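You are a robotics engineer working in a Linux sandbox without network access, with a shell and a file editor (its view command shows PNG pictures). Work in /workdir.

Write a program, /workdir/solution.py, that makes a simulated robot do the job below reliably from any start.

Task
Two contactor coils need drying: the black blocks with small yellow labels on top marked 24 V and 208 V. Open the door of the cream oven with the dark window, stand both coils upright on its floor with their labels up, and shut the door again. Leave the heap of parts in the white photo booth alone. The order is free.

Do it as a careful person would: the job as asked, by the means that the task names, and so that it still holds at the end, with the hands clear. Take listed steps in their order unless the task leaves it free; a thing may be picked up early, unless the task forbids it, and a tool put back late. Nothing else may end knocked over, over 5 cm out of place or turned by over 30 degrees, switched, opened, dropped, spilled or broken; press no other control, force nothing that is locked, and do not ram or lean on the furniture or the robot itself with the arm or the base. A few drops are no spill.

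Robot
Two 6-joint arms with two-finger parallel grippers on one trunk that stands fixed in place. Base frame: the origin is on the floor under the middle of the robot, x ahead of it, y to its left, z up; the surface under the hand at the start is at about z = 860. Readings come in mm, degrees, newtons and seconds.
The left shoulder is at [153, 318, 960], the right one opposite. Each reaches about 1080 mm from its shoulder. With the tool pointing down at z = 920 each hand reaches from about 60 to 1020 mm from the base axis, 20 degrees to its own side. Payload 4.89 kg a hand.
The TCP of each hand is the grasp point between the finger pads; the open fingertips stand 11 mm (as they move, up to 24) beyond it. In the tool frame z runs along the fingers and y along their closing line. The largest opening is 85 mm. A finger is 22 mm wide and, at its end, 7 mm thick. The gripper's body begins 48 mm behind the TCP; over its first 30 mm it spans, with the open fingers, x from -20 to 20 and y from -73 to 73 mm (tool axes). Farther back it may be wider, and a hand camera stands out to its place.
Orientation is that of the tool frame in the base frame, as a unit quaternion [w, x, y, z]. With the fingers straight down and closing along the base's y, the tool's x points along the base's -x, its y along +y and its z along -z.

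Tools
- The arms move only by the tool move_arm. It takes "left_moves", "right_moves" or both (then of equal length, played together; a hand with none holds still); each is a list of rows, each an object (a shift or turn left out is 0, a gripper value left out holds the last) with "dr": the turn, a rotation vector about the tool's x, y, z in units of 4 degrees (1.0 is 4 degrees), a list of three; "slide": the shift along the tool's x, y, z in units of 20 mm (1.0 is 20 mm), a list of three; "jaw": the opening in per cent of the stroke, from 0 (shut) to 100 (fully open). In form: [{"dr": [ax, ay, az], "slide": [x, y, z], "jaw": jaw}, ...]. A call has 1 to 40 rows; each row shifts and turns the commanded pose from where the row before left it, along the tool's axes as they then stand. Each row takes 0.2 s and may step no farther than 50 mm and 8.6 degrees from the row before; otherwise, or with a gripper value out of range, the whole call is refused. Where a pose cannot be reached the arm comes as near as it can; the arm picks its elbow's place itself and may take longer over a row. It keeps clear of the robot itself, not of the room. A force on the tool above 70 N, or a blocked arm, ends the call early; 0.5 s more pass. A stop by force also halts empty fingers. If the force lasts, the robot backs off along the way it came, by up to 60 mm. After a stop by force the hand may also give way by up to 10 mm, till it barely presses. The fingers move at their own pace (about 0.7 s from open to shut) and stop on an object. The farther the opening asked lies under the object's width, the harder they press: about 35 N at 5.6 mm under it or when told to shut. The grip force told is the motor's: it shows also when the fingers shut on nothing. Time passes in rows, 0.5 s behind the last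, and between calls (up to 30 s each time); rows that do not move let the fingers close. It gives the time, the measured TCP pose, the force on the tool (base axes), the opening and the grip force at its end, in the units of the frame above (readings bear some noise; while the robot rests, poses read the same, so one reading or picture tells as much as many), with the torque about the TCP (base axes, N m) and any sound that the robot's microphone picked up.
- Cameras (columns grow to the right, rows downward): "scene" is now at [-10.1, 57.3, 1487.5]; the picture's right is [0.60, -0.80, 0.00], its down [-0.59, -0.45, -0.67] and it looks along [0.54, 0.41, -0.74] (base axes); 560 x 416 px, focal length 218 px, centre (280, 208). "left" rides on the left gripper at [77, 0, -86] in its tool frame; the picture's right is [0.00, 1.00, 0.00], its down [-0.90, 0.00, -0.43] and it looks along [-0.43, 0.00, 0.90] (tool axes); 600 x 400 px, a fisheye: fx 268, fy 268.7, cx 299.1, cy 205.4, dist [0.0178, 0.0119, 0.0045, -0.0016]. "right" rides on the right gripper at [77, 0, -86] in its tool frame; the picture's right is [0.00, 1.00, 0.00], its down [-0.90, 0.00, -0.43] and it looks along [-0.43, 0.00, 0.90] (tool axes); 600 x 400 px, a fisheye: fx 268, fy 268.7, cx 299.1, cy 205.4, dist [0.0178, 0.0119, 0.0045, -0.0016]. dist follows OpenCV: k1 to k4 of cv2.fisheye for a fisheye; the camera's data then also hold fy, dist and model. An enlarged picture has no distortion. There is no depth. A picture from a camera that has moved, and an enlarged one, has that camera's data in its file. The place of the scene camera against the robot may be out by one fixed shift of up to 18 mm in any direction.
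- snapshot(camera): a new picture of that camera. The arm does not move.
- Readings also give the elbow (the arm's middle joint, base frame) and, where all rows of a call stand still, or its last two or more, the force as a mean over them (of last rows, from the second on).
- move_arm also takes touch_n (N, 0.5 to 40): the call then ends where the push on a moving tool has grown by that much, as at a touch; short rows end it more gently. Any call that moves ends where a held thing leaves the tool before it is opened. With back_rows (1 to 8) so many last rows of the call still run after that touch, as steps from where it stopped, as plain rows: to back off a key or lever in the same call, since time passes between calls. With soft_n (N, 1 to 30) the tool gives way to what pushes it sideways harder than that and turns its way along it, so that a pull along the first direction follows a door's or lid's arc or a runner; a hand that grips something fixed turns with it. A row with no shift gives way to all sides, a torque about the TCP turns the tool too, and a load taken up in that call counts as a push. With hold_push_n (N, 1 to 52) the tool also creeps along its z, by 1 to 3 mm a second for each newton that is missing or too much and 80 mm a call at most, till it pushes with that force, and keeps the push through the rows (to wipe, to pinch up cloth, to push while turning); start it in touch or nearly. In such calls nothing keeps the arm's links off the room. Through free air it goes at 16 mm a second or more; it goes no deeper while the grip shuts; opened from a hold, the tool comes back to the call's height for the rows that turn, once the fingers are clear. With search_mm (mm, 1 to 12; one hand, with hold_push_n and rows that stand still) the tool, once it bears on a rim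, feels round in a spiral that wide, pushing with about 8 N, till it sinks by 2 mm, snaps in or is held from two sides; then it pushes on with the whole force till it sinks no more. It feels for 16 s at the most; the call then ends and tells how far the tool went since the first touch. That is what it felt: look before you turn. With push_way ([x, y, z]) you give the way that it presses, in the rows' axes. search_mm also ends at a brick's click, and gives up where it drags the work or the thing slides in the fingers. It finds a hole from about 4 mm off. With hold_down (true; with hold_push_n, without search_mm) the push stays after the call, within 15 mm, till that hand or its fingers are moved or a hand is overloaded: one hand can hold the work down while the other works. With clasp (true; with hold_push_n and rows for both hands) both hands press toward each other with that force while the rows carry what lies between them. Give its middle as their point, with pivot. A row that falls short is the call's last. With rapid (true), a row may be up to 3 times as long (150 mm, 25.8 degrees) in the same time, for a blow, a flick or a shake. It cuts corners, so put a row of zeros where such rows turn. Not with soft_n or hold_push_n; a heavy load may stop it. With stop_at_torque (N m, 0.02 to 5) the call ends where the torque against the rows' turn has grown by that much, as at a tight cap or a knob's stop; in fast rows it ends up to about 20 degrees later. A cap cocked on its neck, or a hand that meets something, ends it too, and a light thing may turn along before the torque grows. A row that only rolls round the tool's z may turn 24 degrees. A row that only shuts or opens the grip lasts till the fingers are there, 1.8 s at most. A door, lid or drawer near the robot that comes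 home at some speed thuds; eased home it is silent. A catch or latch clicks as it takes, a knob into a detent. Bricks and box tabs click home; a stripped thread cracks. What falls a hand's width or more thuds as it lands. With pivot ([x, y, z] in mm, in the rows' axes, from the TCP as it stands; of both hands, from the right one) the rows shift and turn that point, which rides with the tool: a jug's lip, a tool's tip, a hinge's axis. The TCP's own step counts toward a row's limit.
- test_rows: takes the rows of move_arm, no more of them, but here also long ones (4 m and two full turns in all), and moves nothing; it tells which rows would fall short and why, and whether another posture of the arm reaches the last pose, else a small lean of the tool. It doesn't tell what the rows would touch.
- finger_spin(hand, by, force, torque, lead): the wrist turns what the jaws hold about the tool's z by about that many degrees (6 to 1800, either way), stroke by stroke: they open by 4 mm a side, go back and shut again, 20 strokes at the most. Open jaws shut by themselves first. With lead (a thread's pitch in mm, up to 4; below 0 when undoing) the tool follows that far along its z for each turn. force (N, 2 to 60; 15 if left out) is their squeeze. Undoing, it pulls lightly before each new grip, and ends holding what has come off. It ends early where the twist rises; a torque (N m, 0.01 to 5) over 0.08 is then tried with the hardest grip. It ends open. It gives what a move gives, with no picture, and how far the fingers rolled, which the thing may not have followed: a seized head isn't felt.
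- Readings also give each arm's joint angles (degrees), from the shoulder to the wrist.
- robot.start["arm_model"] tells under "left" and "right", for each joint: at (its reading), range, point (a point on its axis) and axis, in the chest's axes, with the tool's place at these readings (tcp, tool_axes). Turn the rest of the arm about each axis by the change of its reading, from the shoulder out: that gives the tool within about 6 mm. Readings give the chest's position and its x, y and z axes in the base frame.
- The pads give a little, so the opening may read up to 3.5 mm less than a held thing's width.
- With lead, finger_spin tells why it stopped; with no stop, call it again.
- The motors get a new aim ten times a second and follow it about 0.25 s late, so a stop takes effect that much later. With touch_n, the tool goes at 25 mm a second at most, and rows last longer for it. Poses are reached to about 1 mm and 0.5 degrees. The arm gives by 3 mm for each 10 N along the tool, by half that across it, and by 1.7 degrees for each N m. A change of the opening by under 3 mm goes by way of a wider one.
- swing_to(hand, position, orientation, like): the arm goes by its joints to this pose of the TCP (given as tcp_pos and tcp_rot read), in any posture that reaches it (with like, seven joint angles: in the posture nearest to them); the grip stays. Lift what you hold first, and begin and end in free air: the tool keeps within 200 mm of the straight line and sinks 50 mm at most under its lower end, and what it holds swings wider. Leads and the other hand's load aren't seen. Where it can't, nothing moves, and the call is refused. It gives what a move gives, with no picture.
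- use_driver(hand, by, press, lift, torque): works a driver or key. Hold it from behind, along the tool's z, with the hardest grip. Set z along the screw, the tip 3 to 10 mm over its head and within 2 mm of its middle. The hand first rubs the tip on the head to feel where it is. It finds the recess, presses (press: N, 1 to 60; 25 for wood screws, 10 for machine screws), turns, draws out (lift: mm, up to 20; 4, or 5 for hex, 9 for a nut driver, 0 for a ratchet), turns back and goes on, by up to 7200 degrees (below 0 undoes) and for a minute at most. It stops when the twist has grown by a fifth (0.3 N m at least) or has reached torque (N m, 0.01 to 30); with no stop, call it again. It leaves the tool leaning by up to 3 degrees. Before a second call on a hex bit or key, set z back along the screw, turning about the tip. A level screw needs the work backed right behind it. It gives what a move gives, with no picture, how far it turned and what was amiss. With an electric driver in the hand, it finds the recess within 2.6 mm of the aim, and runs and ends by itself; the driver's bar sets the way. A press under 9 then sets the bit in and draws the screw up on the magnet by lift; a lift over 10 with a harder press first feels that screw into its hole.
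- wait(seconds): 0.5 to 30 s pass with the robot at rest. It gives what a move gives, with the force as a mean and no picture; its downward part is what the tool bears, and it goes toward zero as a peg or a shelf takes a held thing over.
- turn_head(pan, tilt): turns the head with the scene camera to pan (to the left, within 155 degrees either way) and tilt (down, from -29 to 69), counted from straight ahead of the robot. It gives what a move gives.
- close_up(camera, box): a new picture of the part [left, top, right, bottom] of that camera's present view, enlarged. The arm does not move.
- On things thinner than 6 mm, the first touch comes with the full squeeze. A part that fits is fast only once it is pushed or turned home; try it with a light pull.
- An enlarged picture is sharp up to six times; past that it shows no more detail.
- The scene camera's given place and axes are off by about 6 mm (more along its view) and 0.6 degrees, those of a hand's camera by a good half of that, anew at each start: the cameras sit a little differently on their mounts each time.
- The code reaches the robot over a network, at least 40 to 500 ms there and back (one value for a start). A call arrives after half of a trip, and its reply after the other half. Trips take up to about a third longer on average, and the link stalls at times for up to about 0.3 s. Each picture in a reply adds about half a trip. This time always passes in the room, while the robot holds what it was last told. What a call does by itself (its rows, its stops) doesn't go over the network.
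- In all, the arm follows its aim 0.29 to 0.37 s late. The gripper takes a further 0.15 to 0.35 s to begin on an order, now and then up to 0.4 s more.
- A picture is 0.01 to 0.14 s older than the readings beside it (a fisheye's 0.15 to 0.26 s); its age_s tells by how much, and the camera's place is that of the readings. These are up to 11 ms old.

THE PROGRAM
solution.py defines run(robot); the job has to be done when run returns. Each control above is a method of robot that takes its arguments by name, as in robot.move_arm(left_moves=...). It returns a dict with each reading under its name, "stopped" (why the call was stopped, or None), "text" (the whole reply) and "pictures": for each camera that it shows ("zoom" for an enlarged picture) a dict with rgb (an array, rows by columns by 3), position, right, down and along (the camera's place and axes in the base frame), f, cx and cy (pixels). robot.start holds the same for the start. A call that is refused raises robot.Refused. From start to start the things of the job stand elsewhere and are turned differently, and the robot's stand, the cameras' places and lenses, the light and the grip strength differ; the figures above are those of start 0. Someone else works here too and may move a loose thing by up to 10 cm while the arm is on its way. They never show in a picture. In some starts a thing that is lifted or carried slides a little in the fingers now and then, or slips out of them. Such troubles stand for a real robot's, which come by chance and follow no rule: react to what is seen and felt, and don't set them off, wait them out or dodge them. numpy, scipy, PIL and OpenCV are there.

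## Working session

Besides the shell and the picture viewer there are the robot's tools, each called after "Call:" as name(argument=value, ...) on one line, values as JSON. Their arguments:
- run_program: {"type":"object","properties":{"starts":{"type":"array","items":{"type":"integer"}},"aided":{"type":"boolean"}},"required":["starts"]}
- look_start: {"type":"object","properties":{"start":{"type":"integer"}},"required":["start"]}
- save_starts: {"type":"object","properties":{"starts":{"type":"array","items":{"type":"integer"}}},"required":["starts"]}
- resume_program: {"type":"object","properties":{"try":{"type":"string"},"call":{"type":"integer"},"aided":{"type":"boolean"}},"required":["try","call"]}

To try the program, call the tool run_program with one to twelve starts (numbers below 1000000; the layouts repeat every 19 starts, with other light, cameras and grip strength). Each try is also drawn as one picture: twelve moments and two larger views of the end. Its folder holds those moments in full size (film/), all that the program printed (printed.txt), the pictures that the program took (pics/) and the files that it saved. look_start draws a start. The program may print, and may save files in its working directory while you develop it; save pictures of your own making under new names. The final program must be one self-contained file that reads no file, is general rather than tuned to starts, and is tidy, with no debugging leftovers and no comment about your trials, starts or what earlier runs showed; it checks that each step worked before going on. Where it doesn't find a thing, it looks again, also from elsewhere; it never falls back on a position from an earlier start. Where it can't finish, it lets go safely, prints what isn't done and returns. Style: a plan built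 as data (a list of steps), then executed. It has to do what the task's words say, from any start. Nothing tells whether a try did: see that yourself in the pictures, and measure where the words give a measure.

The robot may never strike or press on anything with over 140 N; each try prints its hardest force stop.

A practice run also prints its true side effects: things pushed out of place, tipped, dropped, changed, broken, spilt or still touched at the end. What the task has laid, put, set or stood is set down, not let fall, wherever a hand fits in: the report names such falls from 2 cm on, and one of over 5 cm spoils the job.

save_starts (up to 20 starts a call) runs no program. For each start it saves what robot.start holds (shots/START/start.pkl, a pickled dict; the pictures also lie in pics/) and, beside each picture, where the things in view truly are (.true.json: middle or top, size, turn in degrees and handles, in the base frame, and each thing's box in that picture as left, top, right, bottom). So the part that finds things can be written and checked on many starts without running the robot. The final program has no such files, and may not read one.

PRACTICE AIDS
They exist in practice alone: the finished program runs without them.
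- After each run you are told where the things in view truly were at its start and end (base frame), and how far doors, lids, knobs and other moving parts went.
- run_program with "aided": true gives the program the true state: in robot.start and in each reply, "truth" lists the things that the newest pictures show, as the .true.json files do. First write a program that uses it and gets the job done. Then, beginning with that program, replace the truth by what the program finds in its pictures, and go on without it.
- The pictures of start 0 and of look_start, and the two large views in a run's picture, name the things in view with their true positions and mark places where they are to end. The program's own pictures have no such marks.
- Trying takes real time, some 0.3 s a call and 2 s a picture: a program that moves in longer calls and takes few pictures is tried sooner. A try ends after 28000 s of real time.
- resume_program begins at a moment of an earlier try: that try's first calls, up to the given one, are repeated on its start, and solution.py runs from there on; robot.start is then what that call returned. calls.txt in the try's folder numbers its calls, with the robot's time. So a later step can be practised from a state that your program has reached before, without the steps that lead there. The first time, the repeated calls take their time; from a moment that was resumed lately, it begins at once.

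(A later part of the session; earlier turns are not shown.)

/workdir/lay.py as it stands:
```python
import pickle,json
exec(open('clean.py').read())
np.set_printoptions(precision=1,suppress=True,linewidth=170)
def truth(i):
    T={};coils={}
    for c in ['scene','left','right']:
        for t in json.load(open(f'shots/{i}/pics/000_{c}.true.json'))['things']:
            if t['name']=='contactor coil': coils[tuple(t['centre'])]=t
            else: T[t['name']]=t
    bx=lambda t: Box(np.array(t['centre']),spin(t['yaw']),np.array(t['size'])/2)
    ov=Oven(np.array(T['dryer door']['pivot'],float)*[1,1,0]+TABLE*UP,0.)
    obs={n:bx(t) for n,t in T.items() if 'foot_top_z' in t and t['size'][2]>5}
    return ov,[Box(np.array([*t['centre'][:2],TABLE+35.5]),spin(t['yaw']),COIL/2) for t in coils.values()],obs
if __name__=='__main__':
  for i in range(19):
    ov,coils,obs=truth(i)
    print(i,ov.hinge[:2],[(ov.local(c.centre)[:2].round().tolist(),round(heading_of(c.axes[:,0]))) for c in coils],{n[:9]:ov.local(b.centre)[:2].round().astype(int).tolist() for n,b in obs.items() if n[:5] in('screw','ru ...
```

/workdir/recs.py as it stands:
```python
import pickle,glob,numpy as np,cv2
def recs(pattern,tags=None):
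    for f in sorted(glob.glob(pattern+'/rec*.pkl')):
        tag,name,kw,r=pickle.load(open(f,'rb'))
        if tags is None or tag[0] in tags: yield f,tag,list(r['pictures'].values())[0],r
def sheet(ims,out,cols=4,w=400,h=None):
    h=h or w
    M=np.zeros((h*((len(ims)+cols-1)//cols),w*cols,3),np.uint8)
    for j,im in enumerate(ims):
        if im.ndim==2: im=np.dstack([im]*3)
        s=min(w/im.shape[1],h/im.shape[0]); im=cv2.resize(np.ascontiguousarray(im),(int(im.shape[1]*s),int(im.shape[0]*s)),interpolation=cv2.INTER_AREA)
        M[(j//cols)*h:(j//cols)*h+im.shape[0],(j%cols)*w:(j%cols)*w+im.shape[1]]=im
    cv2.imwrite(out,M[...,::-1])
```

```bash
cd /workdir; cat src/e_work.py
```

```text
# ---------------------------------------------------------------- getting about and looking round

# Places for the hand's camera, in the oven's frame.
OVEN_EYES = [(-262, -170, 266), (-300, -100, 300)]
CHAMBER_EYES = [(-215, -165, 235), (-200, -70, 190)]
TABLE_EYES = [[(-430, -70, 340), (-430, -420, 340), (-150, -460, 340), (-130, -130, 370)],
              [(-460, -220, 380), (-330, -600, 380), (-160, -330, 400), (-280, -20, 380), (-300, -280, 430)]]


class Workplace:
    """What the robot knows of the table, and how the working hand gets about and looks round."""

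    def __init__(self, robot):
        self.robot = robot
        self.hands = [Hand(robot, "left"), Hand(robot, "right")]
        self.hand, self.idle = self.hands
        self.oven = self.grid = self.clutter = None
        self.coils = []

    @property
    def stowed(self):
        return [coil for coil in self.coils if self.oven.holds(coil)]

    @property
    def waiting(self):
        return [coil for coil in self.coils if not self.oven.holds(coil)]

    def room(self, without=None, door=True):
        coils = [coil for coil in self.coils if coil is not without]
        boxes = self.oven.body() + (self.oven.leaf() if door else []) + coils
        return Room(self.hand.arm, boxes, self.idle.spheres(), self.clutter)

    def move(self, poses, **options):
        """Move the hand, and back off if it meets anything."""
        stopped = self.hand.follow(poses, **options)
        if stopped or self.hand.force > 12 or span(self.hand.pose, self.hand.aim) > 12:
            self.hand.back_off()
            raise Trouble(f"the arm did not get through: {stopped or 'it fell short'}")

    def travel(self, goals, opening):
        """Take the empty hand by a free way to the first of the goals that has one."""
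        room = self.room()
        for goal in goals:
            route = room.route(self.hand.aim, goal, max(opening, self.hand.opening))
            if route is not None:
                return self.move(route[1:], opening=opening)
        raise NoWay("no free way for the hand")

    def raise_hands(self):
        for hand in self.hands:
            home = hand_pose([370, -330 * hand.arm.side, 1230], 0, 90)
            if hand is self.hand and self.oven is not None:
                self.travel([home], STROKE)
            elif hand.follow([shifted(hand.aim, max(1200 - hand.aim[2], 0) * UP), home], opening=STROKE):
                raise Trouble(f"the {hand.name} hand could not be raised")

    def view(self, target=None, size=0.0):
        picture = self.hand.picture(target, size)
        shift = self.hand.place[1] @ self.hand.camera_offset
        return View(picture, shift, np.concatenate([hand.spheres() for hand in self.hands]))

    def face(self, eye, target, heading=0.0):
        """Bring the hand's camera as near the eye as it can go, with the target clear of the fingers."""
        changes = lattice([0, 0, 30, 0, -10], (45, 45, 30, 30, 10), (3, 3, 1, 2, 1))
        changes = changes[np.argsort(length(changes * [1, 1, 1.2, 1.2, 1.5]))]
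        eyes, headings = eye + changes[:, :3], self.oven.yaw + heading + changes[:, 3]
        rays = target - eyes
        ahead = np.sum(rays * level(headings), axis=1)
        poses = np.c_[eyes, headings, np.degrees(np.arctan2(-rays[:, 2], ahead)) + 8 + changes[:, 4]]
        poses[:, :3] -= tool_axes(poses) @ self.hand.camera.position
        poses = poses[np.abs(np.sum(unit(rays) * level(headings + 90), axis=1)) < 0.6]
        room = self.room()
        for first in range(0, len(poses), 100):
            batch = poses[first:first + 100]
            roomy = batch[room.gaps(batch, STROKE) > 30]
            if len(roomy):
                return self.travel(roomy[:3], STROKE)
        raise NoWay("no place for the hand to look from")

    def look(self, eye, target, size=None, heading=0.0):
        self.face(eye, target, heading)
        return self.view() if size is None else self.view(target, size)

    def find_oven(self):
        """Spot the oven with the head's camera, then measure its place with the nearer hand's."""
        for pan, tilt in ((0, 40), (25, 35), (-25, 35), (50, 35), (-50, 35)):
            self.robot.turn_head(pan=pan, tilt=tilt)
            picture = self.robot.snapshot(camera="scene")["pictures"]["scene"]
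            scene = View(picture, blocked_by=np.concatenate([hand.spheres() for hand in self.hands]))
            oven, score = spot_oven(scene)
            if score > 0.62:
                break
        else:
            raise Trouble("the oven is not to be seen")
        self.oven = oven
        self.hand, self.idle = sorted(self.hands, key=lambda hand: length(hand.arm.base - oven.point([0, -115, 0])))
        self.calibrate()
        for eye in OVEN_EYES:
            fitted, score = fit_oven(self.look(oven.point(eye), oven.point([0, -150, 125]), 370), oven)
            if score > 0.62:
                break
        else:
            raise Trouble("the oven's front could not be measured")
        self.oven = fitted
        front, left = table_edges(scene, fitted)
        ticks = np.arange(front + 15, 100, CELL), np.arange(-720, left - 15, CELL), [0.0]
        self.grid = np.stack(np.meshgrid(*ticks, indexing="ij"), axis=-1)[:, :, 0]

    def calibrate(self):
        """Find the camera's true place on the hand from the open fingers, seen against the table."""
        for x, y in ((-380, -200), (-420, -120), (-420, -320)):
            self.face(self.oven.point([x, y, 380]), self.oven.point([x - 60, y, 0]))
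            point, axes = self.hand.place
            self.hand.camera_offset, score = camera_offset(self.hand.picture(point, 140), point, axes, STROKE)
            if score > 0.6:
                return
        raise Trouble("the fingers could not be made out in the hand's picture")

    def see_door(self):
        """Measure the door's angle, from the side on which it should stand."""
        swing = min(self.oven.door, 70)
        eye, middle = self.oven.point(OVEN_EYES[0], swing), self.oven.point([0, -130, 125], self.oven.door)
        seen, score = fit_door(self.look(eye, middle, 420, -swing / 2), self.oven)
        clear = score > (0.28 if seen > 90 and abs(seen - self.oven.door) < 8 else 0.45)
        if clear:
            self.oven.door = max(seen, 0.0)
        return clear

    def see_chamber(self):
        """The coils that stand on the oven's floor, known by their labels."""
        views = [self.look(self.oven.point(eye), self.oven.point([50, -115, 75]), 250) for eye in CHAMBER_EYES]
        tops = lattice([105, -115, OVEN_FLOOR + COIL[2]], (2, 2, 0), (45, 45, 0)).reshape(91, 91, 3)
        guesses = [Box(top - COIL[2] / 2 * UP, np.eye(3), COIL / 2) for top in labels_at(views, self.oven.point(tops))]
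        return [fit_coil(views, guess, 0, 90, (3, 2, 1))[0] for guess in guesses[:2]]

    def survey(self):
        """Find both coils, and map what else stands on the table."""
        inside = self.see_chamber() if self.oven.door > 90 else []
        for eyes in TABLE_EYES:
            views = [self.look(self.oven.point(eye), self.oven.point((np.add(eye, [-280, -260, 0]) * [0.5, 0.5, 0])))
                     for eye in eyes]
            outside = self.coils_on_table(views, 2 - len(inside))
            if len(inside + outside) == 2:
                break
        self.coils = inside + outside
        self.clutter = Clutter(views, self.oven, self.grid, outside)
        if len(self.coils) < 2:
            raise Trouble("a coil is not to be seen")

    def coils_on_table(self, views, count):
        """So many dark blocks of a coil's shape and marks, if there are as many, the likeliest first."""
        body, found = self.oven.box(OVEN_WALLS[0]), []
        spots = [spot for spot in dark_spots(views, self.oven.point(self.grid + 12 * UP), 14) if body.distance(spot) > 5]
        fits = [fit_any_coil(views, np.append(spot[:2], TABLE), 15, (5, 3, 2)) for spot in spots]
        for coil, score in sorted(fits, key=lambda fit: -fit[1]):
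            if len(found) < count and score > 0.5 and all(other.distance(coil.centre) > 8 for other in found):
                coil, marks = self.find_head(coil) if coil.tilt > 45 else (coil, label_strength(views, coil))
                if marks > 0.12:
                    found.append(coil)
        return found

    def find_head(self, coil):
        """Look at a lying block from above and from both ends. Returns it with its z to the label, and its likeness."""
        views, axis = [], coil.axes[:, 2]
        for eye in (250 * UP, 190 * (UP + axis), 190 * (UP - axis)):
            with suppress(NoWay):
                views.append(self.look(coil.centre + eye, coil.centre, 170, wrap(heading_of(axis) - self.oven.yaw, 180)))
        if not views:
            return coil, 0.0
        fits = [fit_coil(views, Box(coil.centre, coil.axes * [end, 1, end], coil.half), 6, 6, (2, 1))[0] for end in (1, -1)]
        return max(((fit, likeness(views, fit)) for fit in fits), key=lambda pair: pair[1])

    def recheck(self, coil):
        """Update the coil's place from a near view, which has to show it about where it was."""
        seen, score = fit_coil([self.view(coil.centre, 150)], coil, 10, 0, (2, 1.2, 0.8))
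        if score < (0.6 if coil.bottom < TABLE + OVEN_FLOOR / 2 else 0.3) or length(seen.centre - coil.centre) > 12:
            raise Trouble("the coil is no longer where it was")
        coil.centre = seen.centre
```

```bash
cd /workdir; cat src/f_job.py; cat src/z_debug.py
```

```text
# ---------------------------------------------------------------- the job

# Where a coil may be set down, in the oven's frame: depth, place across and the hand's heading.
FIRST_PLACES = list(product((54, 58), (-66, -60), (10, 15, 20, 25, 30, 35)))
SECOND_PLACES = list(product((54, 58), (-158, -150, -142, -134, -126, -118), (-8, 0, 5, 10, 16))) + FIRST_PLACES
LOW_PITCHES = (44, 40, 36)


class Job(Workplace):
    def __init__(self, robot):
        super().__init__(robot)
        self.grasp = self.load = self.picked_at = None

    # ---- the door

    def clear_doorway(self):
        self.survey()
        for coil in self.waiting:
            if self.oven.door_would_hit(coil):
                self.shift([coil], lambda placed, room: not self.oven.door_would_hit(placed))

    def open_door(self):
        self.swing_door(DOOR_WIDE)
        self.see_door()
        if self.oven.door < DOOR_WIDE - 8:
            raise Trouble("the door is not wide open")

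    def shut_door(self):
        self.swing_door(0.0)
        if not self.see_door() or self.oven.door > 2:
            raise Trouble("the door is not shut")

    def door_hold(self, start, end):
        """The slant and pitch with which the hand swings the door most freely."""
        room = self.room(door=False)

        def merit(hold):
            poses = [handle_pose(self.oven, swing, *hold) for swing in np.linspace(start, end, 28)]
            gap = room.gaps(np.array([backed(poses[0], 60), *poses, backed(poses[-1], 60)]), 45).min()
            return gap > 3, min(gap, 15) - abs(hold[0] - 15) / 10 - abs(hold[1] - 45) / 5

        hold = max(product((0, 15, 30), (40, 45, 52, 60)), key=merit)
        if not merit(hold)[0]:
            raise Trouble("no room for the hand to swing the door")
        return hold

    def swing_door(self, end):
        """Take the handle and lead it round the hinge, slowly near the catch."""
        near = 5.0
        hold = self.door_hold(self.oven.door, end)
        grip = handle_pose(self.oven, self.oven.door, *hold)
        self.travel([backed(grip, 60)], 45)
        self.move([grip], step=14)
        self.hand.jaw(0)
        try:
            if not 5 < self.hand.width < 16:
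                raise Trouble("the fingers missed the handle")
            if self.oven.door < near:
                self.door_arc(hold, near, 1.5)
            self.door_arc(hold, max(end, near), 4.0)
            if end < near:
                poses = [handle_pose(self.oven, swing, *hold) for swing in np.arange(near, -1.6, -0.5)]
                self.hand.follow(poses, eased=False, touch_n=14)
                self.oven.door = 0.0
        finally:
            self.hand.jaw(45)
            self.hand.follow([backed(self.hand.aim, 60)], step=20)

    def door_arc(self, hold, end, pace):
        count = int(abs(end - self.oven.door) / pace * 1.4) + 2
        ticks = np.arange(1, count + 1) / count
        swings = self.oven.door + (end - self.oven.door) * (ticks - 0.7 * np.sin(2 * np.pi * ticks) / (2 * np.pi))
        stopped = self.hand.follow([handle_pose(self.oven, swing, *hold) for swing in swings], eased=False)
        self.oven.door = float(np.clip(self.oven.yaw + hold[0] - self.hand.pose[3], 0, 110))
        if stopped or self.hand.width < 5:
            raise Trouble(f"the door did not follow the hand: {stopped or 'the handle slipped out'}")

    # ---- choosing grasps and places

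    def grasps(self, coil, pitches, room):
        """The grasps for which there is room, each with its gap, the best first."""
        found = []
        across = heading_of(coil.axes[:, 0 if abs(coil.axes[2, 1]) > 0.9 else 1])
        for heading, pitch in product(across + np.arange(-450, 451, 180), pitches):
            if abs(heading) < 240:
                grasp = Grasp(coil, heading, pitch)
                gap = min(room.gap(grasp.way_in, grasp.opening), room.gap([grasp.pose, grasp.lifted], grasp.width))
                if gap >= 1:
                    found.append((gap, grasp))
        return sorted(found, key=lambda f: span(self.hand.aim, f[1].pose) / 500 - min(f[0], 12))

    def insertion(self, load, pitch, room):
        """The freest way into the chamber: its gap, the pose before it, and the pose with the coil on the floor."""
        ways, bonus = [], []
        for (depth, across, heading), rise in product(SECOND_PLACES if self.stowed else FIRST_PLACES, (1, 25)):
            heading += self.oven.yaw
            rest = resting_pose(load, self.oven.point([depth, across, OVEN_FLOOR]), heading, pitch)
            hover = shifted(rest, HOVER * UP)
            ways.append([*np.linspace(shifted(hover, rise * UP - 95 * level(heading)), hover, 5), rest])
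            bonus.append(depth / 2 - rise / 6)
        ways = np.array(ways)
        poses = ways.reshape(-1, 5)
        raised = room.gaps_of(attach(load.spheres(), shifted(poses, 20 * UP))).min(axis=1)
        gaps = np.minimum(room.gaps(poses, COIL[1] + 16), raised).reshape(len(ways), -1).min(axis=1)
        gaps = np.minimum(gaps, room.gaps_of(attach(load.spheres(), ways[:, 0])).min(axis=1))
        best = np.argmax(np.minimum(gaps, 10 + gaps / 10) + bonus)
        return gaps[best], ways[best, 0], ways[best, -1]

    def plan_stowing(self, coil, room):
        """A slanted grasp and a low route from it to the chamber's mouth, or None."""
        if coil.tilt > 10:
            return None
        plans, least = [], 6 if coil.bottom < TABLE + OVEN_FLOOR / 2 else 1
        for gap, grasp in self.grasps(coil, LOW_PITCHES, room):
            if gap >= least:
                inner_gap, entry, _ = self.insertion(grasp.load, grasp.pose[4], room)
                if inner_gap >= 3:
                    plans.append((min(gap, inner_gap, 10) - abs(grasp.pose[3] - entry[3]) / 50, grasp, entry))
        for _, grasp, entry in sorted(plans, key=lambda plan: -plan[0]):
            route = room.route(grasp.lifted, entry, grasp.width, grasp.load)
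            if route is not None and max(pose[2] for pose in route) < entry[2] + 25:
                return grasp, route
        return None

    def plan_shift(self, coil, wanted):
        """A grasp and a route to a spot before the oven at which the upright coil is as wanted, or None."""
        room = self.room(without=coil)
        pitches = (90, 70, 110, 55) if coil.tilt < 45 else (45, 55, 125, 135)
        grasps = [grasp for _, grasp in self.grasps(coil, pitches, room) if 30 < upright_pitch(grasp.load) < 150]
        for x, y, turn in product((-110, -150, -200, -260, -320), (-130, -90, -170, -220), (20, 0, 45, -25, 75)):
            point, yaw = self.oven.point([x, y, 0]), self.oven.yaw + turn
            placed = Box(point + COIL[2] / 2 * UP, spin(yaw), COIL / 2)
            if not grasps or room.gaps_of(placed.spheres()).min() < 30:
                continue
            options = []
            for grasp in grasps[:4]:
                headings = yaw + (90 if grasp.width > COIL[1] else 0) + np.arange(-360, 361, 180)
                for heading in sorted(headings, key=lambda h: abs(h - grasp.pose[3]))[:2]:
                    rest = resting_pose(grasp.load, point, heading, upright_pitch(grasp.load))
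                    if room.gap(way_out(rest, TABLE), grasp.opening) > 8:
                        options.append((grasp, shifted(rest, 22 * UP)))
            if options and wanted(placed, room):
                for grasp, above in options:
                    route = room.route(grasp.lifted, above, grasp.width, grasp.load)
                    if route is not None:
                        return grasp, route
        return None

    # ---- handling a coil

    def pick(self, coil, grasp):
        """Take the coil, unless a last look shows that it is no longer there."""
        self.travel(grasp.way_in[:1], grasp.opening)
        self.recheck(coil)
        grasp = Grasp(coil, *grasp.pose[3:])
        self.move(grasp.way_in, step=5, eased=False, touch_n=8)
        self.hand.jaw(0)
        if abs(self.hand.width + 1 - grasp.width) > 6:
            self.let_go(grasp.opening)
            raise Trouble("the fingers missed the coil")
        self.coils = [other for other in self.coils if other is not coil]
        self.grasp, self.load, self.picked_at = grasp, grasp.load, len(self.hand.trail) - 1
        self.carry([grasp.lifted], step=10)

    def carry(self, poses, step=22, **options):
        stopped = self.hand.follow(poses, step=step, **options)
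        self.check_grip(stopped)
        if stopped or self.hand.force > 12 or span(self.hand.pose, self.hand.aim) > 12:
            raise Trouble(f"the coil met something on its way: {stopped or 'the arm fell short'}")

    def check_grip(self, stopped):
        if "left the tool" in (stopped or "") or self.hand.width < self.grasp.width - 8:
            self.let_go(self.grasp.width + 18)
            raise Trouble("the coil slipped out of the fingers")

    def see_load(self):
        """Measure how the coil sits in the fingers now."""
        pose = self.hand.pose
        load, score = fit_held(self.view(self.load.carried_to(pose).centre, 130), self.load, pose)
        if score < 0.3:
            raise Trouble("the coil does not sit in the fingers as it did")
        self.load = load

    def set_down(self, floor, play):
        """Lower the coil until it touches, and let go."""
        above = self.load.carried_to(self.hand.pose).bottom - floor
        stopped = above > 16 and self.hand.follow([shifted(self.hand.aim, (12 - above) * UP)], step=4, eased=False, touch_n=5)
        if not stopped:
            down = shifted(self.hand.aim, -(min(above, 16) + 12) * UP)
            stopped = self.hand.follow([down], step=1.2, eased=False, touch_n=5)
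        self.check_grip(stopped)
        if not stopped:
            raise Trouble("the coil did not touch down")
        coil = self.load.carried_to(self.hand.pose)
        if coil.tilt < 45:
            coil = Box(np.append(coil.centre[:2], floor + COIL[2] / 2), spin(heading_of(coil.axes[:, 0])), coil.half)
        self.coils.append(coil)
        self.let_go(self.grasp.width + play)

    def let_go(self, opening):
        self.load = None
        self.hand.jaw(opening)
        x, _, z = self.oven.local(self.hand.aim[:3])
        self.move(way_out(self.hand.aim, TABLE + OVEN_FLOOR * (x > 0 and z < 150))[1:], step=14)

    def shift(self, coils, wanted):
        """Stand one of the coils upright on the table before the oven."""
        for coil in coils:
            plan = self.plan_shift(coil, wanted)
            if plan is not None:
                break
        else:
            raise Trouble("no way to move a coil to a better place")
        grasp, route = plan
        self.pick(coil, grasp)
        self.carry(route[1:])
        self.see_load()
        if self.load.carried_to(self.hand.pose).tilt > 10:
            self.carry([hand_pose(self.hand.aim[:3], self.hand.aim[3], upright_pitch(self.load))])
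        self.set_down(TABLE, 30)

    def stow(self, count):
        """See to it that so many coils stand in the oven."""
        self.survey()
        if len(self.stowed) >= count:
            return
        waiting = sorted(self.waiting, key=lambda coil: -self.oven.local(coil.centre)[0])
        if not self.put_in(waiting):
            self.shift(waiting, self.plan_stowing)
            if not self.put_in(self.coils[-1:]):
                raise Trouble("no way to carry a coil into the oven")
        self.coils = self.see_chamber() + self.waiting
        if len(self.stowed) < count:
            raise Trouble("the coil does not stand in the oven")

    def put_in(self, coils):
        """Carry one of the coils into the oven. False if there is no way for any."""
        for coil in coils:
            plan = self.plan_stowing(coil, self.room(without=coil))
            if plan is not None:
                break
        else:
            return False
        grasp, route = plan
        self.pick(coil, grasp)
        self.carry(route[1:])
        self.see_load()
        gap, entry, rest = self.insertion(self.load, grasp.pose[4], self.room())
        if gap < -1 or self.load.carried_to(self.hand.pose).tilt > 16:
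            raise Trouble("the coil has slid too far in the fingers")
        self.carry([entry], step=12)
        self.carry([shifted(rest, HOVER * UP)], step=5, eased=False, touch_n=8)
        self.set_down(TABLE + OVEN_FLOOR, 18)
        return True

    def recover(self):
        """After a trouble, put a coil that is still held back where it came from."""
        if self.load is None:
            return
        trail, start = np.array(self.hand.trail[self.picked_at:]), self.grasp.pose
        clear = np.flatnonzero(trail[:, 2] >= self.grasp.lifted[2] - 1)
        if len(clear):
            self.hand.retrace(self.picked_at + clear[0], step=20)
        floor = self.grasp.load.carried_to(start).bottom
        try:
            self.set_down(floor, 20)
        finally:
            if self.load is not None:
                self.let_go(self.grasp.opening)


PLAN = [
    ("raise the hands", Job.raise_hands),
    ("find the oven", Job.find_oven),
    ("find the coils and clear the door's way", Job.clear_doorway),
    ("open the door", Job.open_door),
    ("stand the first coil in the oven", partial(Job.stow, count=1)),
    ("stand the second coil in the oven", partial(Job.stow, count=2)),
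    ("shut the door", Job.shut_door),
    ("take the hands away", Job.raise_hands),
]
ATTEMPTS = 10


def succeeds(job, name, step):
    try:
        step(job)
    except (Trouble, job.robot.Refused) as trouble:
        print(f"{name}: {trouble}")
        return False
    return True


def execute(job, plan):
    for number, (name, step) in enumerate(plan):
        for _ in range(ATTEMPTS):
            if succeeds(job, name, step):
                break
            succeeds(job, "let go", Job.recover)
        else:
            succeeds(job, "take the hands away", Job.raise_hands)
            print("Not done: " + "; ".join(name for name, _ in plan[number:]))
            return
    print("Done: both coils stand in the oven and its door is shut.")


def run(robot):
    execute(Job(robot), PLAN)


import pickle, time, builtins, traceback
np.set_printoptions(precision=1, suppress=True, linewidth=200)
JOB = None
def log(*a):
    with open('log.txt', 'a') as f: builtins.print(*a, file=f)
def print(*a):
    log('PRINT', *a); builtins.print(*a)
class Rec:
    def __init__(s, robot): s.r = robot; s.start = robot.start; s.n = 0; s.truth = robot.start.get('truth'); s.Refused = robot.Refused; s.t = 0
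    def __getattr__(s, name):
        def call(**kw):
            r = getattr(s.r, name)(**kw); s.n += 1; s.t = r.get('t', s.t)
            if r.get('truth'): s.truth = r['truth']
            if r.get('stopped'): log('  stop', s.n, r['t'], r['stopped'][:110], 'F', r.get(JOB.hand.name + '_wrist_force'))
            if r.get('heard'): log('  heard', s.n, r['t'], r['heard'])
            if r.get('pictures'):
                who = [f.name for f in traceback.extract_stack() if f.name in ('calibrate', 'find_oven', 'see_door', 'see_chamber', 'survey', 'find_head', 'pick', 'see_load')][-1]
                h = JOB.hand
                pickle.dump(((who, h.name, h.pose, h.width, h.camera_offset, JOB.idle.pose, JOB.oven and vars(JOB.oven).copy(), JOB.grid is not None and JOB.grid[[0, -1], [0, -1]], getattr(JOB, 'load', None) and vars(JOB.load)), name, kw, r), open(f'rec{s.n:03d}.pkl', 'wb'))
            return r
        return call
def show(x):
    if isinstance(x, Box):
        out = f'Box({JOB.oven.local(x.centre)} yaw {heading_of(x.axes[:, 0]):.0f} tilt {x.tilt:.0f}'
        T = [t for t in (JOB.robot.truth or []) if t['name'] == 'contactor coil']
        if T:
            t = min(T, key=lambda t: length(t['centre'] - x.centre))
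            if length(t['centre'] - x.centre) < 130: out += f" ERR {x.centre - t['centre']} {wrap(heading_of(x.axes[:, 0]) - t['yaw'], 180):.0f} tt {t['tilt']}"
        return out + ')'
    if isinstance(x, Oven): return f'Oven({x.hinge[:2]} {x.yaw:.1f})'
    if isinstance(x, Grasp): return f'Grasp({x.pose})'
    if isinstance(x, (tuple, list)): return '[' + ', '.join(show(y) for y in x) + ']'
    if isinstance(x, (float, np.floating)): return f'{x:.2f}'
    return str(x)
def logged(f, name, fmt=None):
    def g(*a, **k):
        r = f(*a, **k); txt = fmt(r, *a) if fmt else show(r)
        if txt is not None: log(f'{JOB.robot.n:4d} {JOB.robot.t:6.1f}', name, txt)
        return r
    return g
for n in 'spot_oven fit_oven fit_door table_edges camera_offset'.split(): globals()[n] = logged(globals()[n], n)
fit_any_coil = logged(fit_any_coil, 'any', lambda r, v, *a: show(r) + f' lab {label_strength(v, r[0]):.2f}' if r[1] > 0.42 else None)
fit_coil = logged(fit_coil, 'fit_coil', lambda r, v, c, d, t, re: show(r) + f' moved {r[0].centre - c.centre}' if t < 90 or d == 0 else None)
fit_held = logged(fit_held, 'held', lambda r, v, l, p: show(r[0].carried_to(p)) + f' {r[1]:.2f} before ' + show(l.carried_to(p)))
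for n in 'find_head door_hold see_chamber'.split(): setattr(Job, n, logged(getattr(Job, n), n))
for n in ('plan_shift', 'plan_stowing'): setattr(Job, n, logged(getattr(Job, n), n, lambda r, s, c, *a: show(c) + ' -> ' + (str([np.r_[s.oven.local(p[:3]), p[3:]].round().astype(int).tolist() for p in r[1]]) if r else 'None') + f' cpu {time.process_time():.0f}'))
Job.insertion = logged(Job.insertion, 'insertion', lambda r, s, *a: f'{r[0]:.1f} {r[2] is not None and (s.oven.local(r[2][:3]), r[2][3:], r[1][2] - r[2][2])}' if s.load is not None else None)
Job.door_arc = logged(Job.door_arc, 'arc', lambda r, s, *a: f'{s.oven.door:.1f} F {s.hand.force:.0f} w {s.hand.width}')
Job.set_down = logged(Job.set_down, 'set_down', lambda r, s, *a: show(s.coils[-1]))
_survey = Job.survey
def survey(s):
    try: _survey(s)
    finally:
        if s.clutter is not None: np.save(f'heights{s.robot.n:03d}.npy', s.clutter.heights.astype(np.uint8))
Job.survey = survey

def run(robot):
    global JOB
    JOB = Job(Rec(robot))
    execute(JOB, PLAN)
    log('cpu', time.process_time())
```

```bash
cd /workdir; cat rv.py cs.py ed.py; cat t_plan.py; ls runs | tail -20
```

```text
import time,json,sys,glob,pickle
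exec(open('clean.py').read())
from recs import sheet
np.set_printoptions(precision=1,suppress=True,linewidth=170)
_st=pickle.load(open('shots/0/start.pkl','rb')); ARMS={n:Arm(n,_st) for n in ('left','right')}
class R:
    def __init__(s,f):
        tag,s.name,s.kw,s.r=pickle.load(open(f,'rb')); s.n=int(f[-7:-4]); s.f=f
        s.who,s.hand,s.pose,s.width,s.off,s.idle,ov,s.grid,ld=tag
        s.oven=Oven(**ov) if ov else None; s.load=Box(**ld) if ld else None; s.pic=list(s.r['pictures'].values())[0]
        s.coils=[t for t in s.r.get('truth',[]) if t['name']=='contactor coil']
    def view(s):
        other='left' if s.hand=='right' else 'right'
        return View(s.pic,tool_axes(s.pose)@s.off,np.concatenate([ARMS[s.hand].spheres(s.pose,min(s.width,85)),ARMS[other].spheres(s.idle,85)]))
    def mkgrid(s):
        (x0,y0,_),(x1,y1,_)=s.grid
        return np.stack(np.meshgrid(np.arange(x0,x1+1,CELL),np.arange(y0,y1+1,CELL),[0.],indexing='ij'),-1)[:,:,0]
def rd(d,n): return R(f'{d}/rec{n:03d}.pkl')
def rs(d,who=None):
    for f in sorted(glob.glob(d+'/rec*.pkl')):
        r=R(f)
        if who is None or r.who in who: yield r
def tb(t): return Box(np.array(t['centre'],float)-[0,0,.4],spin(t['yaw']),COIL/2)
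def gam(im,g=.7): return np.clip(255*(im/255.)**g,0,255).astype(np.uint8)
def outline(v,c,im,col=(255,0,0)):
    pts=c.centre+COIL_EDGES[:,:3]@c.axes.T; facing=((pts-v.position)@c.axes)*COIL_EDGES[:,6:9]; sil=(facing.min(1)<0)&(facing.max(1)>0)
    for p in v.project(pts[sil]): cv2.circle(im,tuple(np.rint(p).astype(int).clip(-999,999)),2,col,-1)
    return im
if __name__=='__main__':
    d=glob.glob('runs/'+sys.argv[1])[-1]; ims=[]
    for n in sys.argv[2:]:
        r=rd(d,int(n)); im=gam(r.pic['rgb'],.8); cv2.putText(im,f'{n} {r.who}',(5,25),0,.9,(255,0,0),2); ims.append(im)
        print(n,r.who,r.oven.local(r.pose[:3]),r.pose[3:],[(r.oven.local(np.array(t['centre'])).round().tolist(),t['yaw'],t['tilt']) for t in r.coils])
    sheet(ims,'pics/a.png',min(4,len(ims)),400)
from rv import *
import sys
ims=[]
for a in sys.argv[2:]:
    d,ns=a.split(':')
    for n in ns.split(','):
        r=rd(glob.glob('runs/'+d)[-1],int(n)); im=np.ascontiguousarray(gam(r.pic['rgb'],.7)[::-1,::-1]); cv2.putText(im,f'{d[-7:]} {n} {r.who}',(5,25),0,.8,(255,0,0),2); ims.append(im)
        print(d,n,r.who,r.oven.local(r.pose[:3]),r.pose[3:],[(r.oven.local(np.array(t['centre'])).round().tolist(),t['yaw'],t['tilt']) for t in r.coils])
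sheet(ims,'pics/a.png',int(sys.argv[1]),380)
def sub(path, old, new):
    s=open(path).read(); assert s.count(old)==1,(path,old[:60],s.count(old)); open(path,'w').write(s.replace(old,new))
def between(path, a, b, new):
    s=open(path).read(); i=s.index(a); j=s.index(b,i) if b else len(s); open(path,'w').write(s[:i]+new+s[j:])
A,B,C,D,E,F,Z=['src/'+n+'.py' for n in 'a_geom b_plan c_see d_hand e_work f_job z_debug'.split()]
from lay import *
import sys,time
st=pickle.load(open('shots/0/start.pkl','rb'))
class Fake:
    start=st
def job_for(i):
    ov,coils,obs=truth(i); ov.door=106.5
    j=Job(Fake()); j.oven=ov; j.coils=coils
    j.hand,j.idle=sorted(j.hands,key=lambda h:length(h.arm.base-ov.point([0,-115,0])))
    other=j.idle.arm.spheres(hand_pose([370,-330*j.idle.arm.side,1230],0,90),85)
    j.idle.spheres=lambda: other
    j.hand.trail=[hand_pose(ov.point([-100,-170,300]),0,80)]
    extra=[Box(b.centre,b.axes,b.half+5) for b in obs.values()]+[ov.box(((-60,-670,0),(90,-510,120)))]
    def room(without=None,door=True):
        r=Job.room(j,without,door); r.boxes=r.boxes+extra; return r
    j.room=room; j.extra=extra
    return j
fmt=lambda j,route:str([np.r_[j.oven.local(p[:3]),p[3:]].round().astype(int).tolist() for p in route])
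def simulate(j,verbose=True):
    out=[]
    for k in range(len(j.waiting)):
        waiting=sorted(j.waiting,key=lambda c:-j.oven.local(c.centre)[0]); plan=None
        for c in waiting:
            plan=j.plan_stowing(c,j.room(without=c))
            if plan: break
        if not plan:
            for c in waiting:
                got=[]
                def wanted(p,room):
                    r=j.plan_stowing(p,room); got[:]=[p,r]; return r
                sh=j.plan_shift(c,wanted)
                if sh: break
            else: return out+['FAIL']
            if j.room().route(j.hand.aim,sh[0].way_in[0],85) is None: return out+['FAIL-approach']
            out.append('shift '+(fmt(j,sh[1]) if verbose else f'h{max(p[2] for p in sh[1])-sh[0].pose[2]:.0f}'))
            j.coils=[x for x in j.coils if x is not c]+[got[0]]; c=got[0]; plan=got[1]
        g,route=plan
        if j.room().route(j.hand.aim,g.way_in[0],85) is None: return out+['FAIL-approach']
        j.coils=[x for x in j.coils if x is not c]
        gap,e,rest=j.insertion(g.load,g.pose[4],j.room())
        out.append(f'stow gap {gap:.0f} '+(fmt(j,route+[rest]) if verbose else f'p{g.pose[4]:.0f}'))
        j.coils.append(g.load.carried_to(rest))
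    return out
if __name__=='__main__':
    for i in map(int,sys.argv[1:]):
        t=time.time(); j=job_for(i); print(i,j.hand.name,*simulate(j),f'{time.time()-t:.0f}s',sep='\n    ',flush=True)
005_start4
005_start5
005_start6
005_start7
005_start9
006_start9
007_start9
008_start5
009_start2
009_start6
010_start6
011_start6
012_start13
013_start13
014_start6
015_start6
016_start11
016_start2
016_start4
016_start6
```

```bash
cd /workdir; cut -c1-230 runs/016_start2/log.txt | head -120
```

```text
   4    9.9 spot_oven [Oven([868. 416.] 1.5), 0.80]
   6   13.9 camera_offset [[-0.5  2.2  1.8], 0.77]
   8   18.4 fit_oven [Oven([880.  409.2] -0.4), 0.83]
   8   18.4 table_edges [-494.00, 42.00]
  16   35.5 any [Box([-263.4 -297.5   35.5] yaw 60 tilt 0 ERR [ 1.7  1.5 -0.5] -1 tt 0), 0.78] lab 0.28
  16   35.5 any [Box([-365.9  -63.8   35.5] yaw -41 tilt 0 ERR [ 3.7  1.9 -0.5] -1 tt 0), 0.79] lab 0.48
  16   35.5 door_hold [15, 45]
  20   52.7 arc 5.0 F 4 w 9.2
  21   61.0 arc 106.1 F 4 w 9.2
  25   67.9 fit_door [107.40, 0.39]
  29   75.8 see_chamber []
  37   93.4 any [Box([-263.4 -297.5   35.5] yaw 60 tilt 0 ERR [ 1.7  1.5 -0.5] -1 tt 0), 0.77] lab 0.28
  37   93.4 any [Box([-365.9  -63.8   35.5] yaw -41 tilt 0 ERR [ 3.7  1.9 -0.5] -1 tt 0), 0.80] lab 0.48
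  37   93.4 plan_stowing Box([-263.4 -297.5   35.5] yaw 60 tilt 0 ERR [ 1.7  1.5 -0.5] -1 tt 0) -> None cpu 19
  37   93.4 plan_stowing Box([-365.9  -63.8   35.5] yaw -41 tilt 0 ERR [ 3.7  1.9 -0.5] -1 tt 0) -> [[-354, -74, 61, 139, 40], [-42, -121, 87, 30, 40]] cpu 20
  39  109.8 fit_coil [Box([-369.4  -65.3   35.5] yaw -41 tilt 0 ERR [ 0.2  0.4 -0.5] -1 tt 0), 0.89] moved [-3.5 -1.5  0. ]
  44  127.2 held Box([ -28.4 -112.1   81.3] yaw -150 tilt 11 ERR [-4.1 -2.6 33.3] -0 tt 0) 0.66 before Box([ -28.7 -112.5   83.4] yaw -150 tilt 0 ERR [-4.4 -3.1 35.4] -0 tt 0)
  44  127.2 insertion 7.4 (array([ 40.4, -74.1,  85.3]), array([29.6, 40. ]), np.float64(8.0))
  stop 46 130.9 stopped in row 5 (left hand): the force on the tool changed by as much as was asked; the commanded pose now li F [-0.8, -0.4, -1.3]
PRINT stand the first coil in the oven: the coil met something on its way: stopped in row 5 (left hand): the force on the tool changed by as much as was asked; the commanded pose now lies on the row's line, as far along as the too
  stop 49 143.2 stopped in row 2 (left hand): the force on the tool changed by as much as was asked; the commanded pose now li F [0.2, -0.3, -1.2]
  51  148.0 set_down Box([-364.5  -64.7   35.5] yaw -42 tilt 0 ERR [ 2.  -3.1 -0.5] -1 tt 0)
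  55  157.8 see_chamber []
  63  175.4 any [Box([-262.8 -297.5   35.5] yaw 60 tilt 0 ERR [ 2.3  1.5 -0.5] -1 tt 0), 0.77] lab 0.28
  63  175.4 any [Box([-363.3  -59.4   35.5] yaw -41 tilt 0 ERR [ 3.3  2.3 -0.5] -0 tt 0), 0.79] lab 0.48
  63  175.4 plan_stowing Box([-262.8 -297.5   35.5] yaw 60 tilt 0 ERR [ 2.3  1.5 -0.5] -1 tt 0) -> None cpu 28
  63  175.4 plan_stowing Box([-363.3  -59.4   35.5] yaw -41 tilt 0 ERR [ 3.3  2.3 -0.5] -0 tt 0) -> [[-352, -69, 61, 139, 40], [-104, -109, 81, 47, 40], [-42, -121, 87, 30, 40]] cpu 29
  65  190.4 fit_coil [Box([-367.3  -60.4   35.5] yaw -41 tilt 0 ERR [-0.7  1.3 -0.5] -0 tt 0), 0.90] moved [-4. -1.  0.]
  70  208.0 held Box([ -27.3 -113.9   76.8] yaw -151 tilt 1 ERR [-1.1 -0.4 29.8] 0 tt 0) 0.58 before Box([ -28.8 -115.2   82.6] yaw -151 tilt 0 ERR [-2.5 -1.7 35.6] 0 tt 0)
  70  208.0 insertion 6.3 (array([ 43.2, -75. ,  85.1]), array([29.6, 40. ]), np.float64(8.0))
  stop 72 211.6 stopped in row 5 (left hand): the force on the tool changed by as much as was asked; the commanded pose now li F [-0.4, 0.4, -2.0]
PRINT stand the first coil in the oven: the coil met something on its way: stopped in row 5 (left hand): the force on the tool changed by as much as was asked; the commanded pose now lies on the row's line, as far along as the too
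  stop 75 224.2 stopped in row 3 (left hand): the force on the tool changed by as much as was asked; the commanded pose now li F [-0.2, -0.3, -0.9]
  77  229.2 set_down Box([-364.3  -59.7   35.5] yaw -42 tilt 0 ERR [-0.7 -1.  -0.5] 0 tt 0)
  81  239.1 see_chamber []
  89  256.8 any [Box([-263.4 -297.5   35.5] yaw 60 tilt 0 ERR [ 1.7  1.5 -0.5] -1 tt 0), 0.78] lab 0.28
  89  256.8 any [Box([-359.6  -57.5   35.5] yaw -43 tilt 0 ERR [ 4.   1.1 -0.5] -1 tt 0), 0.79] lab 0.50
  89  256.8 plan_stowing Box([-263.4 -297.5   35.5] yaw 60 tilt 0 ERR [ 1.7  1.5 -0.5] -1 tt 0) -> None cpu 37
  89  256.8 plan_stowing Box([-359.6  -57.5   35.5] yaw -43 tilt 0 ERR [ 4.   1.1 -0.5] -1 tt 0) -> [[-372, -47, 61, -43, 36], [-38, -122, 87, 30, 36]] cpu 37
  91  270.2 fit_coil [Box([-362.6  -60.1   35.5] yaw -43 tilt 0 ERR [ 1.  -1.4 -0.5] -1 tt 0), 0.85] moved [-3.  -2.5  0. ]
  96  285.7 held Box([ -23.5 -112.7   75.9] yaw 30 tilt 4 ERR [ 1.7  0.7 -2.1] -0 tt 1) 0.80 before Box([ -24.2 -113.4   84.1] yaw 30 tilt 0 ERR [1.1 0.  6.1] -0 tt 1)
  96  285.7 insertion 11.3 (array([ 39.3, -74.8,  89.2]), array([29.6, 36. ]), np.float64(8.0))
  stop 99 296.2 stopped in row 14 (left hand): the force on the tool changed by as much as was asked; the commanded pose now l F [-0.6, -0.6, -0.4]
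 101  301.1 set_down Box([ 54.2 -66.3  75.5] yaw 30 tilt 0 ERR [ 0.8  1.6 -0.5] -0 tt 0)
 105  306.9 fit_coil [Box([ 55.9 -66.1  75.5] yaw 30 tilt 0 ERR [ 2.4  1.8 -0.5] 0 tt 0), 0.61] moved [-1.1 -1.1  0. ]
 105  306.9 see_chamber [Box([ 55.9 -66.1  75.5] yaw 30 tilt 0 ERR [ 2.4  1.8 -0.5] 0 tt 0)]
 109  312.6 fit_coil [Box([ 55.9 -66.1  75.5] yaw 30 tilt 0 ERR [ 2.4  1.8 -0.5] 0 tt 0), 0.61] moved [-1.1 -1.1  0. ]
 109  312.6 see_chamber [Box([ 55.9 -66.1  75.5] yaw 30 tilt 0 ERR [ 2.4  1.8 -0.5] 0 tt 0)]
 117  330.4 any [Box([-262.8 -297.5   35.5] yaw 60 tilt 0 ERR [ 2.3  1.5 -0.5] -1 tt 0), 0.78] lab 0.27
 117  330.4 plan_stowing Box([-262.8 -297.5   35.5] yaw 60 tilt 0 ERR [ 2.3  1.5 -0.5] -1 tt 0) -> [[-256, -285, 61, -120, 44], [-50, -145, 87, 10, 44]] cpu 47
 119  345.7 fit_coil [Box([-265.3 -299.8   35.5] yaw 60 tilt 0 ERR [-0.2 -0.8 -0.5] -1 tt 0), 0.79] moved [-2.5 -2.2  0. ]
 124  362.8 held Box([ -38.6 -142.1   83.9] yaw -171 tilt 17 ERR [-2.5  0.4 -0.1] -1 tt 0) 0.61 before Box([ -35.6 -142.1   83.1] yaw -171 tilt 0 ERR [ 0.5  0.4 -0.9] -1 tt 0)
 124  362.8 insertion 4.4 (array([  46.7, -143.5,   84.5]), array([ 4.6, 44. ]), np.float64(8.0))
PRINT stand the second coil in the oven: the coil has slid too far in the fingers
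  stop 125 372.8 stopped in row 40 (left hand): the held thing left the tool; the commanded pose is now the measured one F [0.5, -0.3, 0.1]
PRINT let go: the coil slipped out of the fingers
 133  392.5 fit_coil [Box([ 56.3 -65.8  75.5] yaw 30 tilt 0 ERR [ 2.8  2.1 -0.5] 0 tt 0), 0.60] moved [-0.8 -0.8  0. ]
 133  392.5 see_chamber [Box([ 56.3 -65.8  75.5] yaw 30 tilt 0 ERR [ 2.8  2.1 -0.5] 0 tt 0)]
 141  410.1 any [Box([-172.7 -305.5   10.5] yaw -120 tilt 90 ERR [0.3 2.9 0.5] 0 tt 90), 0.88] lab 0.19
 147  428.3 fit_coil [Box([-171.2 -308.5   10.5] yaw -120 tilt 90 ERR [ 1.8 -0.1  0.5] 0 tt 90), 0.67] moved [ 1.5 -3.   0. ]
 147  428.3 fit_coil [Box([-171.2 -308.5   10.5] yaw 63 tilt 90 ERR [ 1.8 -0.1  0.5] 3 tt 90), 0.43] moved [ 1.5 -3.   0. ]
 147  428.3 find_head [Box([-171.2 -308.5   10.5] yaw 63 tilt 90 ERR [ 1.8 -0.1  0.5] 3 tt 90), 0.41]
 147  428.3 plan_stowing Box([-171.2 -308.5   10.5] yaw 63 tilt 90 ERR [ 1.8 -0.1  0.5] 3 tt 90) -> None cpu 56
 147  428.3 plan_shift Box([-171.2 -308.5   10.5] yaw 63 tilt 90 ERR [ 1.8 -0.1  0.5] 3 tt 90) -> None cpu 56
PRINT stand the second coil in the oven: no way to move a coil to a better place
 151  438.6 fit_coil [Box([ 55.5 -66.1  75.5] yaw 30 tilt 0 ERR [ 2.1  1.8 -0.5] 0 tt 0), 0.61] moved [-1.5 -1.1  0. ]
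 151  438.6 see_chamber [Box([ 55.5 -66.1  75.5] yaw 30 tilt 0 ERR [ 2.1  1.8 -0.5] 0 tt 0)]
 159  456.3 any [Box([-169.5 -307.4   10.5] yaw 60 tilt 90 ERR [3.4 1.  0.5] 0 tt 90), 0.82] lab 0.00
 165  474.8 fit_coil [Box([-171.5 -308.9   10.5] yaw 63 tilt 90 ERR [ 1.4 -0.5  0.5] 3 tt 90), 0.43] moved [-2.  -1.5  0. ]
 165  474.8 fit_coil [Box([-171.  -308.4   10.5] yaw -120 tilt 90 ERR [ 1.9 -0.   0.5] -0 tt 90), 0.68] moved [-1.5 -1.   0. ]
 165  474.8 find_head [Box([-171.5 -308.9   10.5] yaw 63 tilt 90 ERR [ 1.4 -0.5  0.5] 3 tt 90), 0.42]
 165  474.8 plan_stowing Box([-171.5 -308.9   10.5] yaw 63 tilt 90 ERR [ 1.4 -0.5  0.5] 3 tt 90) -> None cpu 64
 165  474.8 plan_shift Box([-171.5 -308.9   10.5] yaw 63 tilt 90 ERR [ 1.4 -0.5  0.5] 3 tt 90) -> None cpu 64
PRINT stand the second coil in the oven: no way to move a coil to a better place
 169  482.2 fit_coil [Box([ 56.6 -65.8  75.5] yaw 30 tilt 0 ERR [ 3.2  2.1 -0.5] 0 tt 0), 0.59] moved [-0.4 -0.8  0. ]
 169  482.2 see_chamber [Box([ 56.6 -65.8  75.5] yaw 30 tilt 0 ERR [ 3.2  2.1 -0.5] 0 tt 0)]
 177  500.0 any [Box([-169.5 -307.4   10.5] yaw 60 tilt 90 ERR [3.4 1.  0.5] 0 tt 90), 0.86] lab 0.00
 183  518.8 fit_coil [Box([-171.  -308.9   10.5] yaw 63 tilt 90 ERR [ 1.9 -0.5  0.5] 3 tt 90), 0.42] moved [-1.5 -1.5  0. ]
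 183  518.8 fit_coil [Box([-171.  -308.4   10.5] yaw -122 tilt 90 ERR [ 1.9 -0.   0.5] -2 tt 90), 0.65] moved [-1.5 -1.   0. ]
 183  518.8 find_head [Box([-171.  -308.9   10.5] yaw 63 tilt 90 ERR [ 1.9 -0.5  0.5] 3 tt 90), 0.42]
 183  518.8 plan_stowing Box([-171.  -308.9   10.5] yaw 63 tilt 90 ERR [ 1.9 -0.5  0.5] 3 tt 90) -> None cpu 72
 183  518.8 plan_shift Box([-171.  -308.9   10.5] yaw 63 tilt 90 ERR [ 1.9 -0.5  0.5] 3 tt 90) -> None cpu 72
PRINT stand the second coil in the oven: no way to move a coil to a better place
 187  526.0 fit_coil [Box([ 55.9 -66.1  75.5] yaw 30 tilt 0 ERR [ 2.4  1.8 -0.5] 0 tt 0), 0.59] moved [-1.1 -1.1  0. ]
 187  526.0 see_chamber [Box([ 55.9 -66.1  75.5] yaw 30 tilt 0 ERR [ 2.4  1.8 -0.5] 0 tt 0)]
 195  543.6 any [Box([-172.8 -304.9   10.5] yaw -120 tilt 90 ERR [0.3 3.5 0.5] 0 tt 90), 0.84] lab 0.17
 201  561.6 fit_coil [Box([-171.2 -308.4   10.5] yaw -120 tilt 90 ERR [1.8 0.  0.5] 0 tt 90), 0.67] moved [ 1.5 -3.5  0. ]
 201  561.6 fit_coil [Box([-171.7 -308.4   10.5] yaw 63 tilt 90 ERR [1.3 0.  0.5] 3 tt 90), 0.42] moved [ 1.  -3.5  0. ]
 201  561.6 find_head [Box([-171.7 -308.4   10.5] yaw 63 tilt 90 ERR [1.3 0.  0.5] 3 tt 90), 0.39]
 201  561.6 plan_stowing Box([-171.7 -308.4   10.5] yaw 63 tilt 90 ERR [1.3 0.  0.5] 3 tt 90) -> None cpu 79
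 201  561.6 plan_shift Box([-171.7 -308.4   10.5] yaw 63 tilt 90 ERR [1.3 0.  0.5] 3 tt 90) -> None cpu 79
PRINT stand the second coil in the oven: no way to move a coil to a better place
 205  571.6 fit_coil [Box([ 55.5 -66.1  75.5] yaw 30 tilt 0 ERR [ 2.1  1.8 -0.5] 0 tt 0), 0.60] moved [-1.5 -1.1  0. ]
 205  571.6 see_chamber [Box([ 55.5 -66.1  75.5] yaw 30 tilt 0 ERR [ 2.1  1.8 -0.5] 0 tt 0)]
 213  589.3 any [Box([-169.5 -307.4   10.5] yaw 60 tilt 90 ERR [3.4 1.  0.5] 0 tt 90), 0.83] lab 0.00
 219  609.2 fit_coil [Box([-171.5 -308.9   10.5] yaw 63 tilt 90 ERR [ 1.4 -0.5  0.5] 3 tt 90), 0.42] moved [-2.  -1.5  0. ]
 219  609.2 fit_coil [Box([-171.  -308.4   10.5] yaw -120 tilt 90 ERR [ 1.9 -0.   0.5] -0 tt 90), 0.68] moved [-1.5 -1.   0. ]
 219  609.2 find_head [Box([-171.5 -308.9   10.5] yaw 63 tilt 90 ERR [ 1.4 -0.5  0.5] 3 tt 90), 0.42]
 219  609.2 plan_stowing Box([-171.5 -308.9   10.5] yaw 63 tilt 90 ERR [ 1.4 -0.5  0.5] 3 tt 90) -> None cpu 89
 219  609.2 plan_shift Box([-171.5 -308.9   10.5] yaw 63 tilt 90 ERR [ 1.4 -0.5  0.5] 3 tt 90) -> None cpu 89
PRINT stand the second coil in the oven: no way to move a coil to a better place
 223  616.6 fit_coil [Box([ 55.5 -65.8  75.5] yaw 30 tilt 0 ERR [ 2.1  2.1 -0.5] 0 tt 0), 0.62] moved [-1.5 -0.8  0. ]
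 223  616.6 see_chamber [Box([ 55.5 -65.8  75.5] yaw 30 tilt 0 ERR [ 2.1  2.1 -0.5] 0 tt 0)]
 231  634.3 any [Box([-169.6 -307.4   10.5] yaw 60 tilt 90 ERR [3.4 1.  0.5] 0 tt 90), 0.84] lab 0.00
 237  652.0 fit_coil [Box([-171.1 -308.9   10.5] yaw 63 tilt 90 ERR [ 1.9 -0.5  0.5] 3 tt 90), 0.42] moved [-1.5 -1.5  0. ]
 237  652.0 fit_coil [Box([-171.1 -308.4   10.5] yaw -120 tilt 90 ERR [ 1.9 -0.   0.5] -0 tt 90), 0.67] moved [-1.5 -1.   0. ]
 237  652.0 find_head [Box([-171.1 -308.9   10.5] yaw 63 tilt 90 ERR [ 1.9 -0.5  0.5] 3 tt 90), 0.41]
 237  652.0 plan_stowing Box([-171.1 -308.9   10.5] yaw 63 tilt 90 ERR [ 1.9 -0.5  0.5] 3 tt 90) -> None cpu 95
 237  652.0 plan_shift Box([-171.1 -308.9   10.5] yaw 63 tilt 90 ERR [ 1.9 -0.5  0.5] 3 tt 90) -> None cpu 95
PRINT stand the second coil in the oven: no way to move a coil to a better place
 241  659.2 fit_coil [Box([ 55.9 -65.8  75.5] yaw 30 tilt 0 ERR [ 2.4  2.1 -0.5] 0 tt 0), 0.60] moved [-1.1 -0.8  0. ]
 241  659.2 see_chamber [Box([ 55.9 -65.8  75.5] yaw 30 tilt 0 ERR [ 2.4  2.1 -0.5] 0 tt 0)]
 249  676.9 any [Box([-173.4 -304.9   10.5] yaw -122 tilt 90 ERR [-0.4  3.5  0.5] -2 tt 90), 0.85] lab 0.17
 255  694.6 fit_coil [Box([-171.9 -308.4   10.5] yaw -120 tilt 90 ERR [1.1 0.  0.5] -0 tt 90), 0.67] moved [ 1.5 -3.5  0. ]
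 255  694.6 fit_coil [Box([-168.8 -311.8   10.5] yaw 60 tilt 90 ERR [ 4.1 -3.5  0.5] -0 tt 90), 0.44] moved [ 4.5 -7.   0. ]
 255  694.6 find_head [Box([-168.8 -311.8   10.5] yaw 60 tilt 90 ERR [ 4.1 -3.5  0.5] -0 tt 90), 0.36]
 255  694.6 plan_stowing Box([-168.8 -311.8   10.5] yaw 60 tilt 90 ERR [ 4.1 -3.5  0.5] -0 tt 90) -> None cpu 102
 255  694.6 plan_shift Box([-168.8 -311.8   10.5] yaw 60 tilt 90 ERR [ 4.1 -3.5  0.5] -0 tt 90) -> None cpu 102
PRINT stand the second coil in the oven: no way to move a coil to a better place
 259  704.6 fit_coil [Box([ 55.1 -66.1  75.5] yaw 30 tilt 0 ERR [ 1.7  1.8 -0.5] 0 tt 0), 0.60] moved [-1.9 -1.1  0. ]
```

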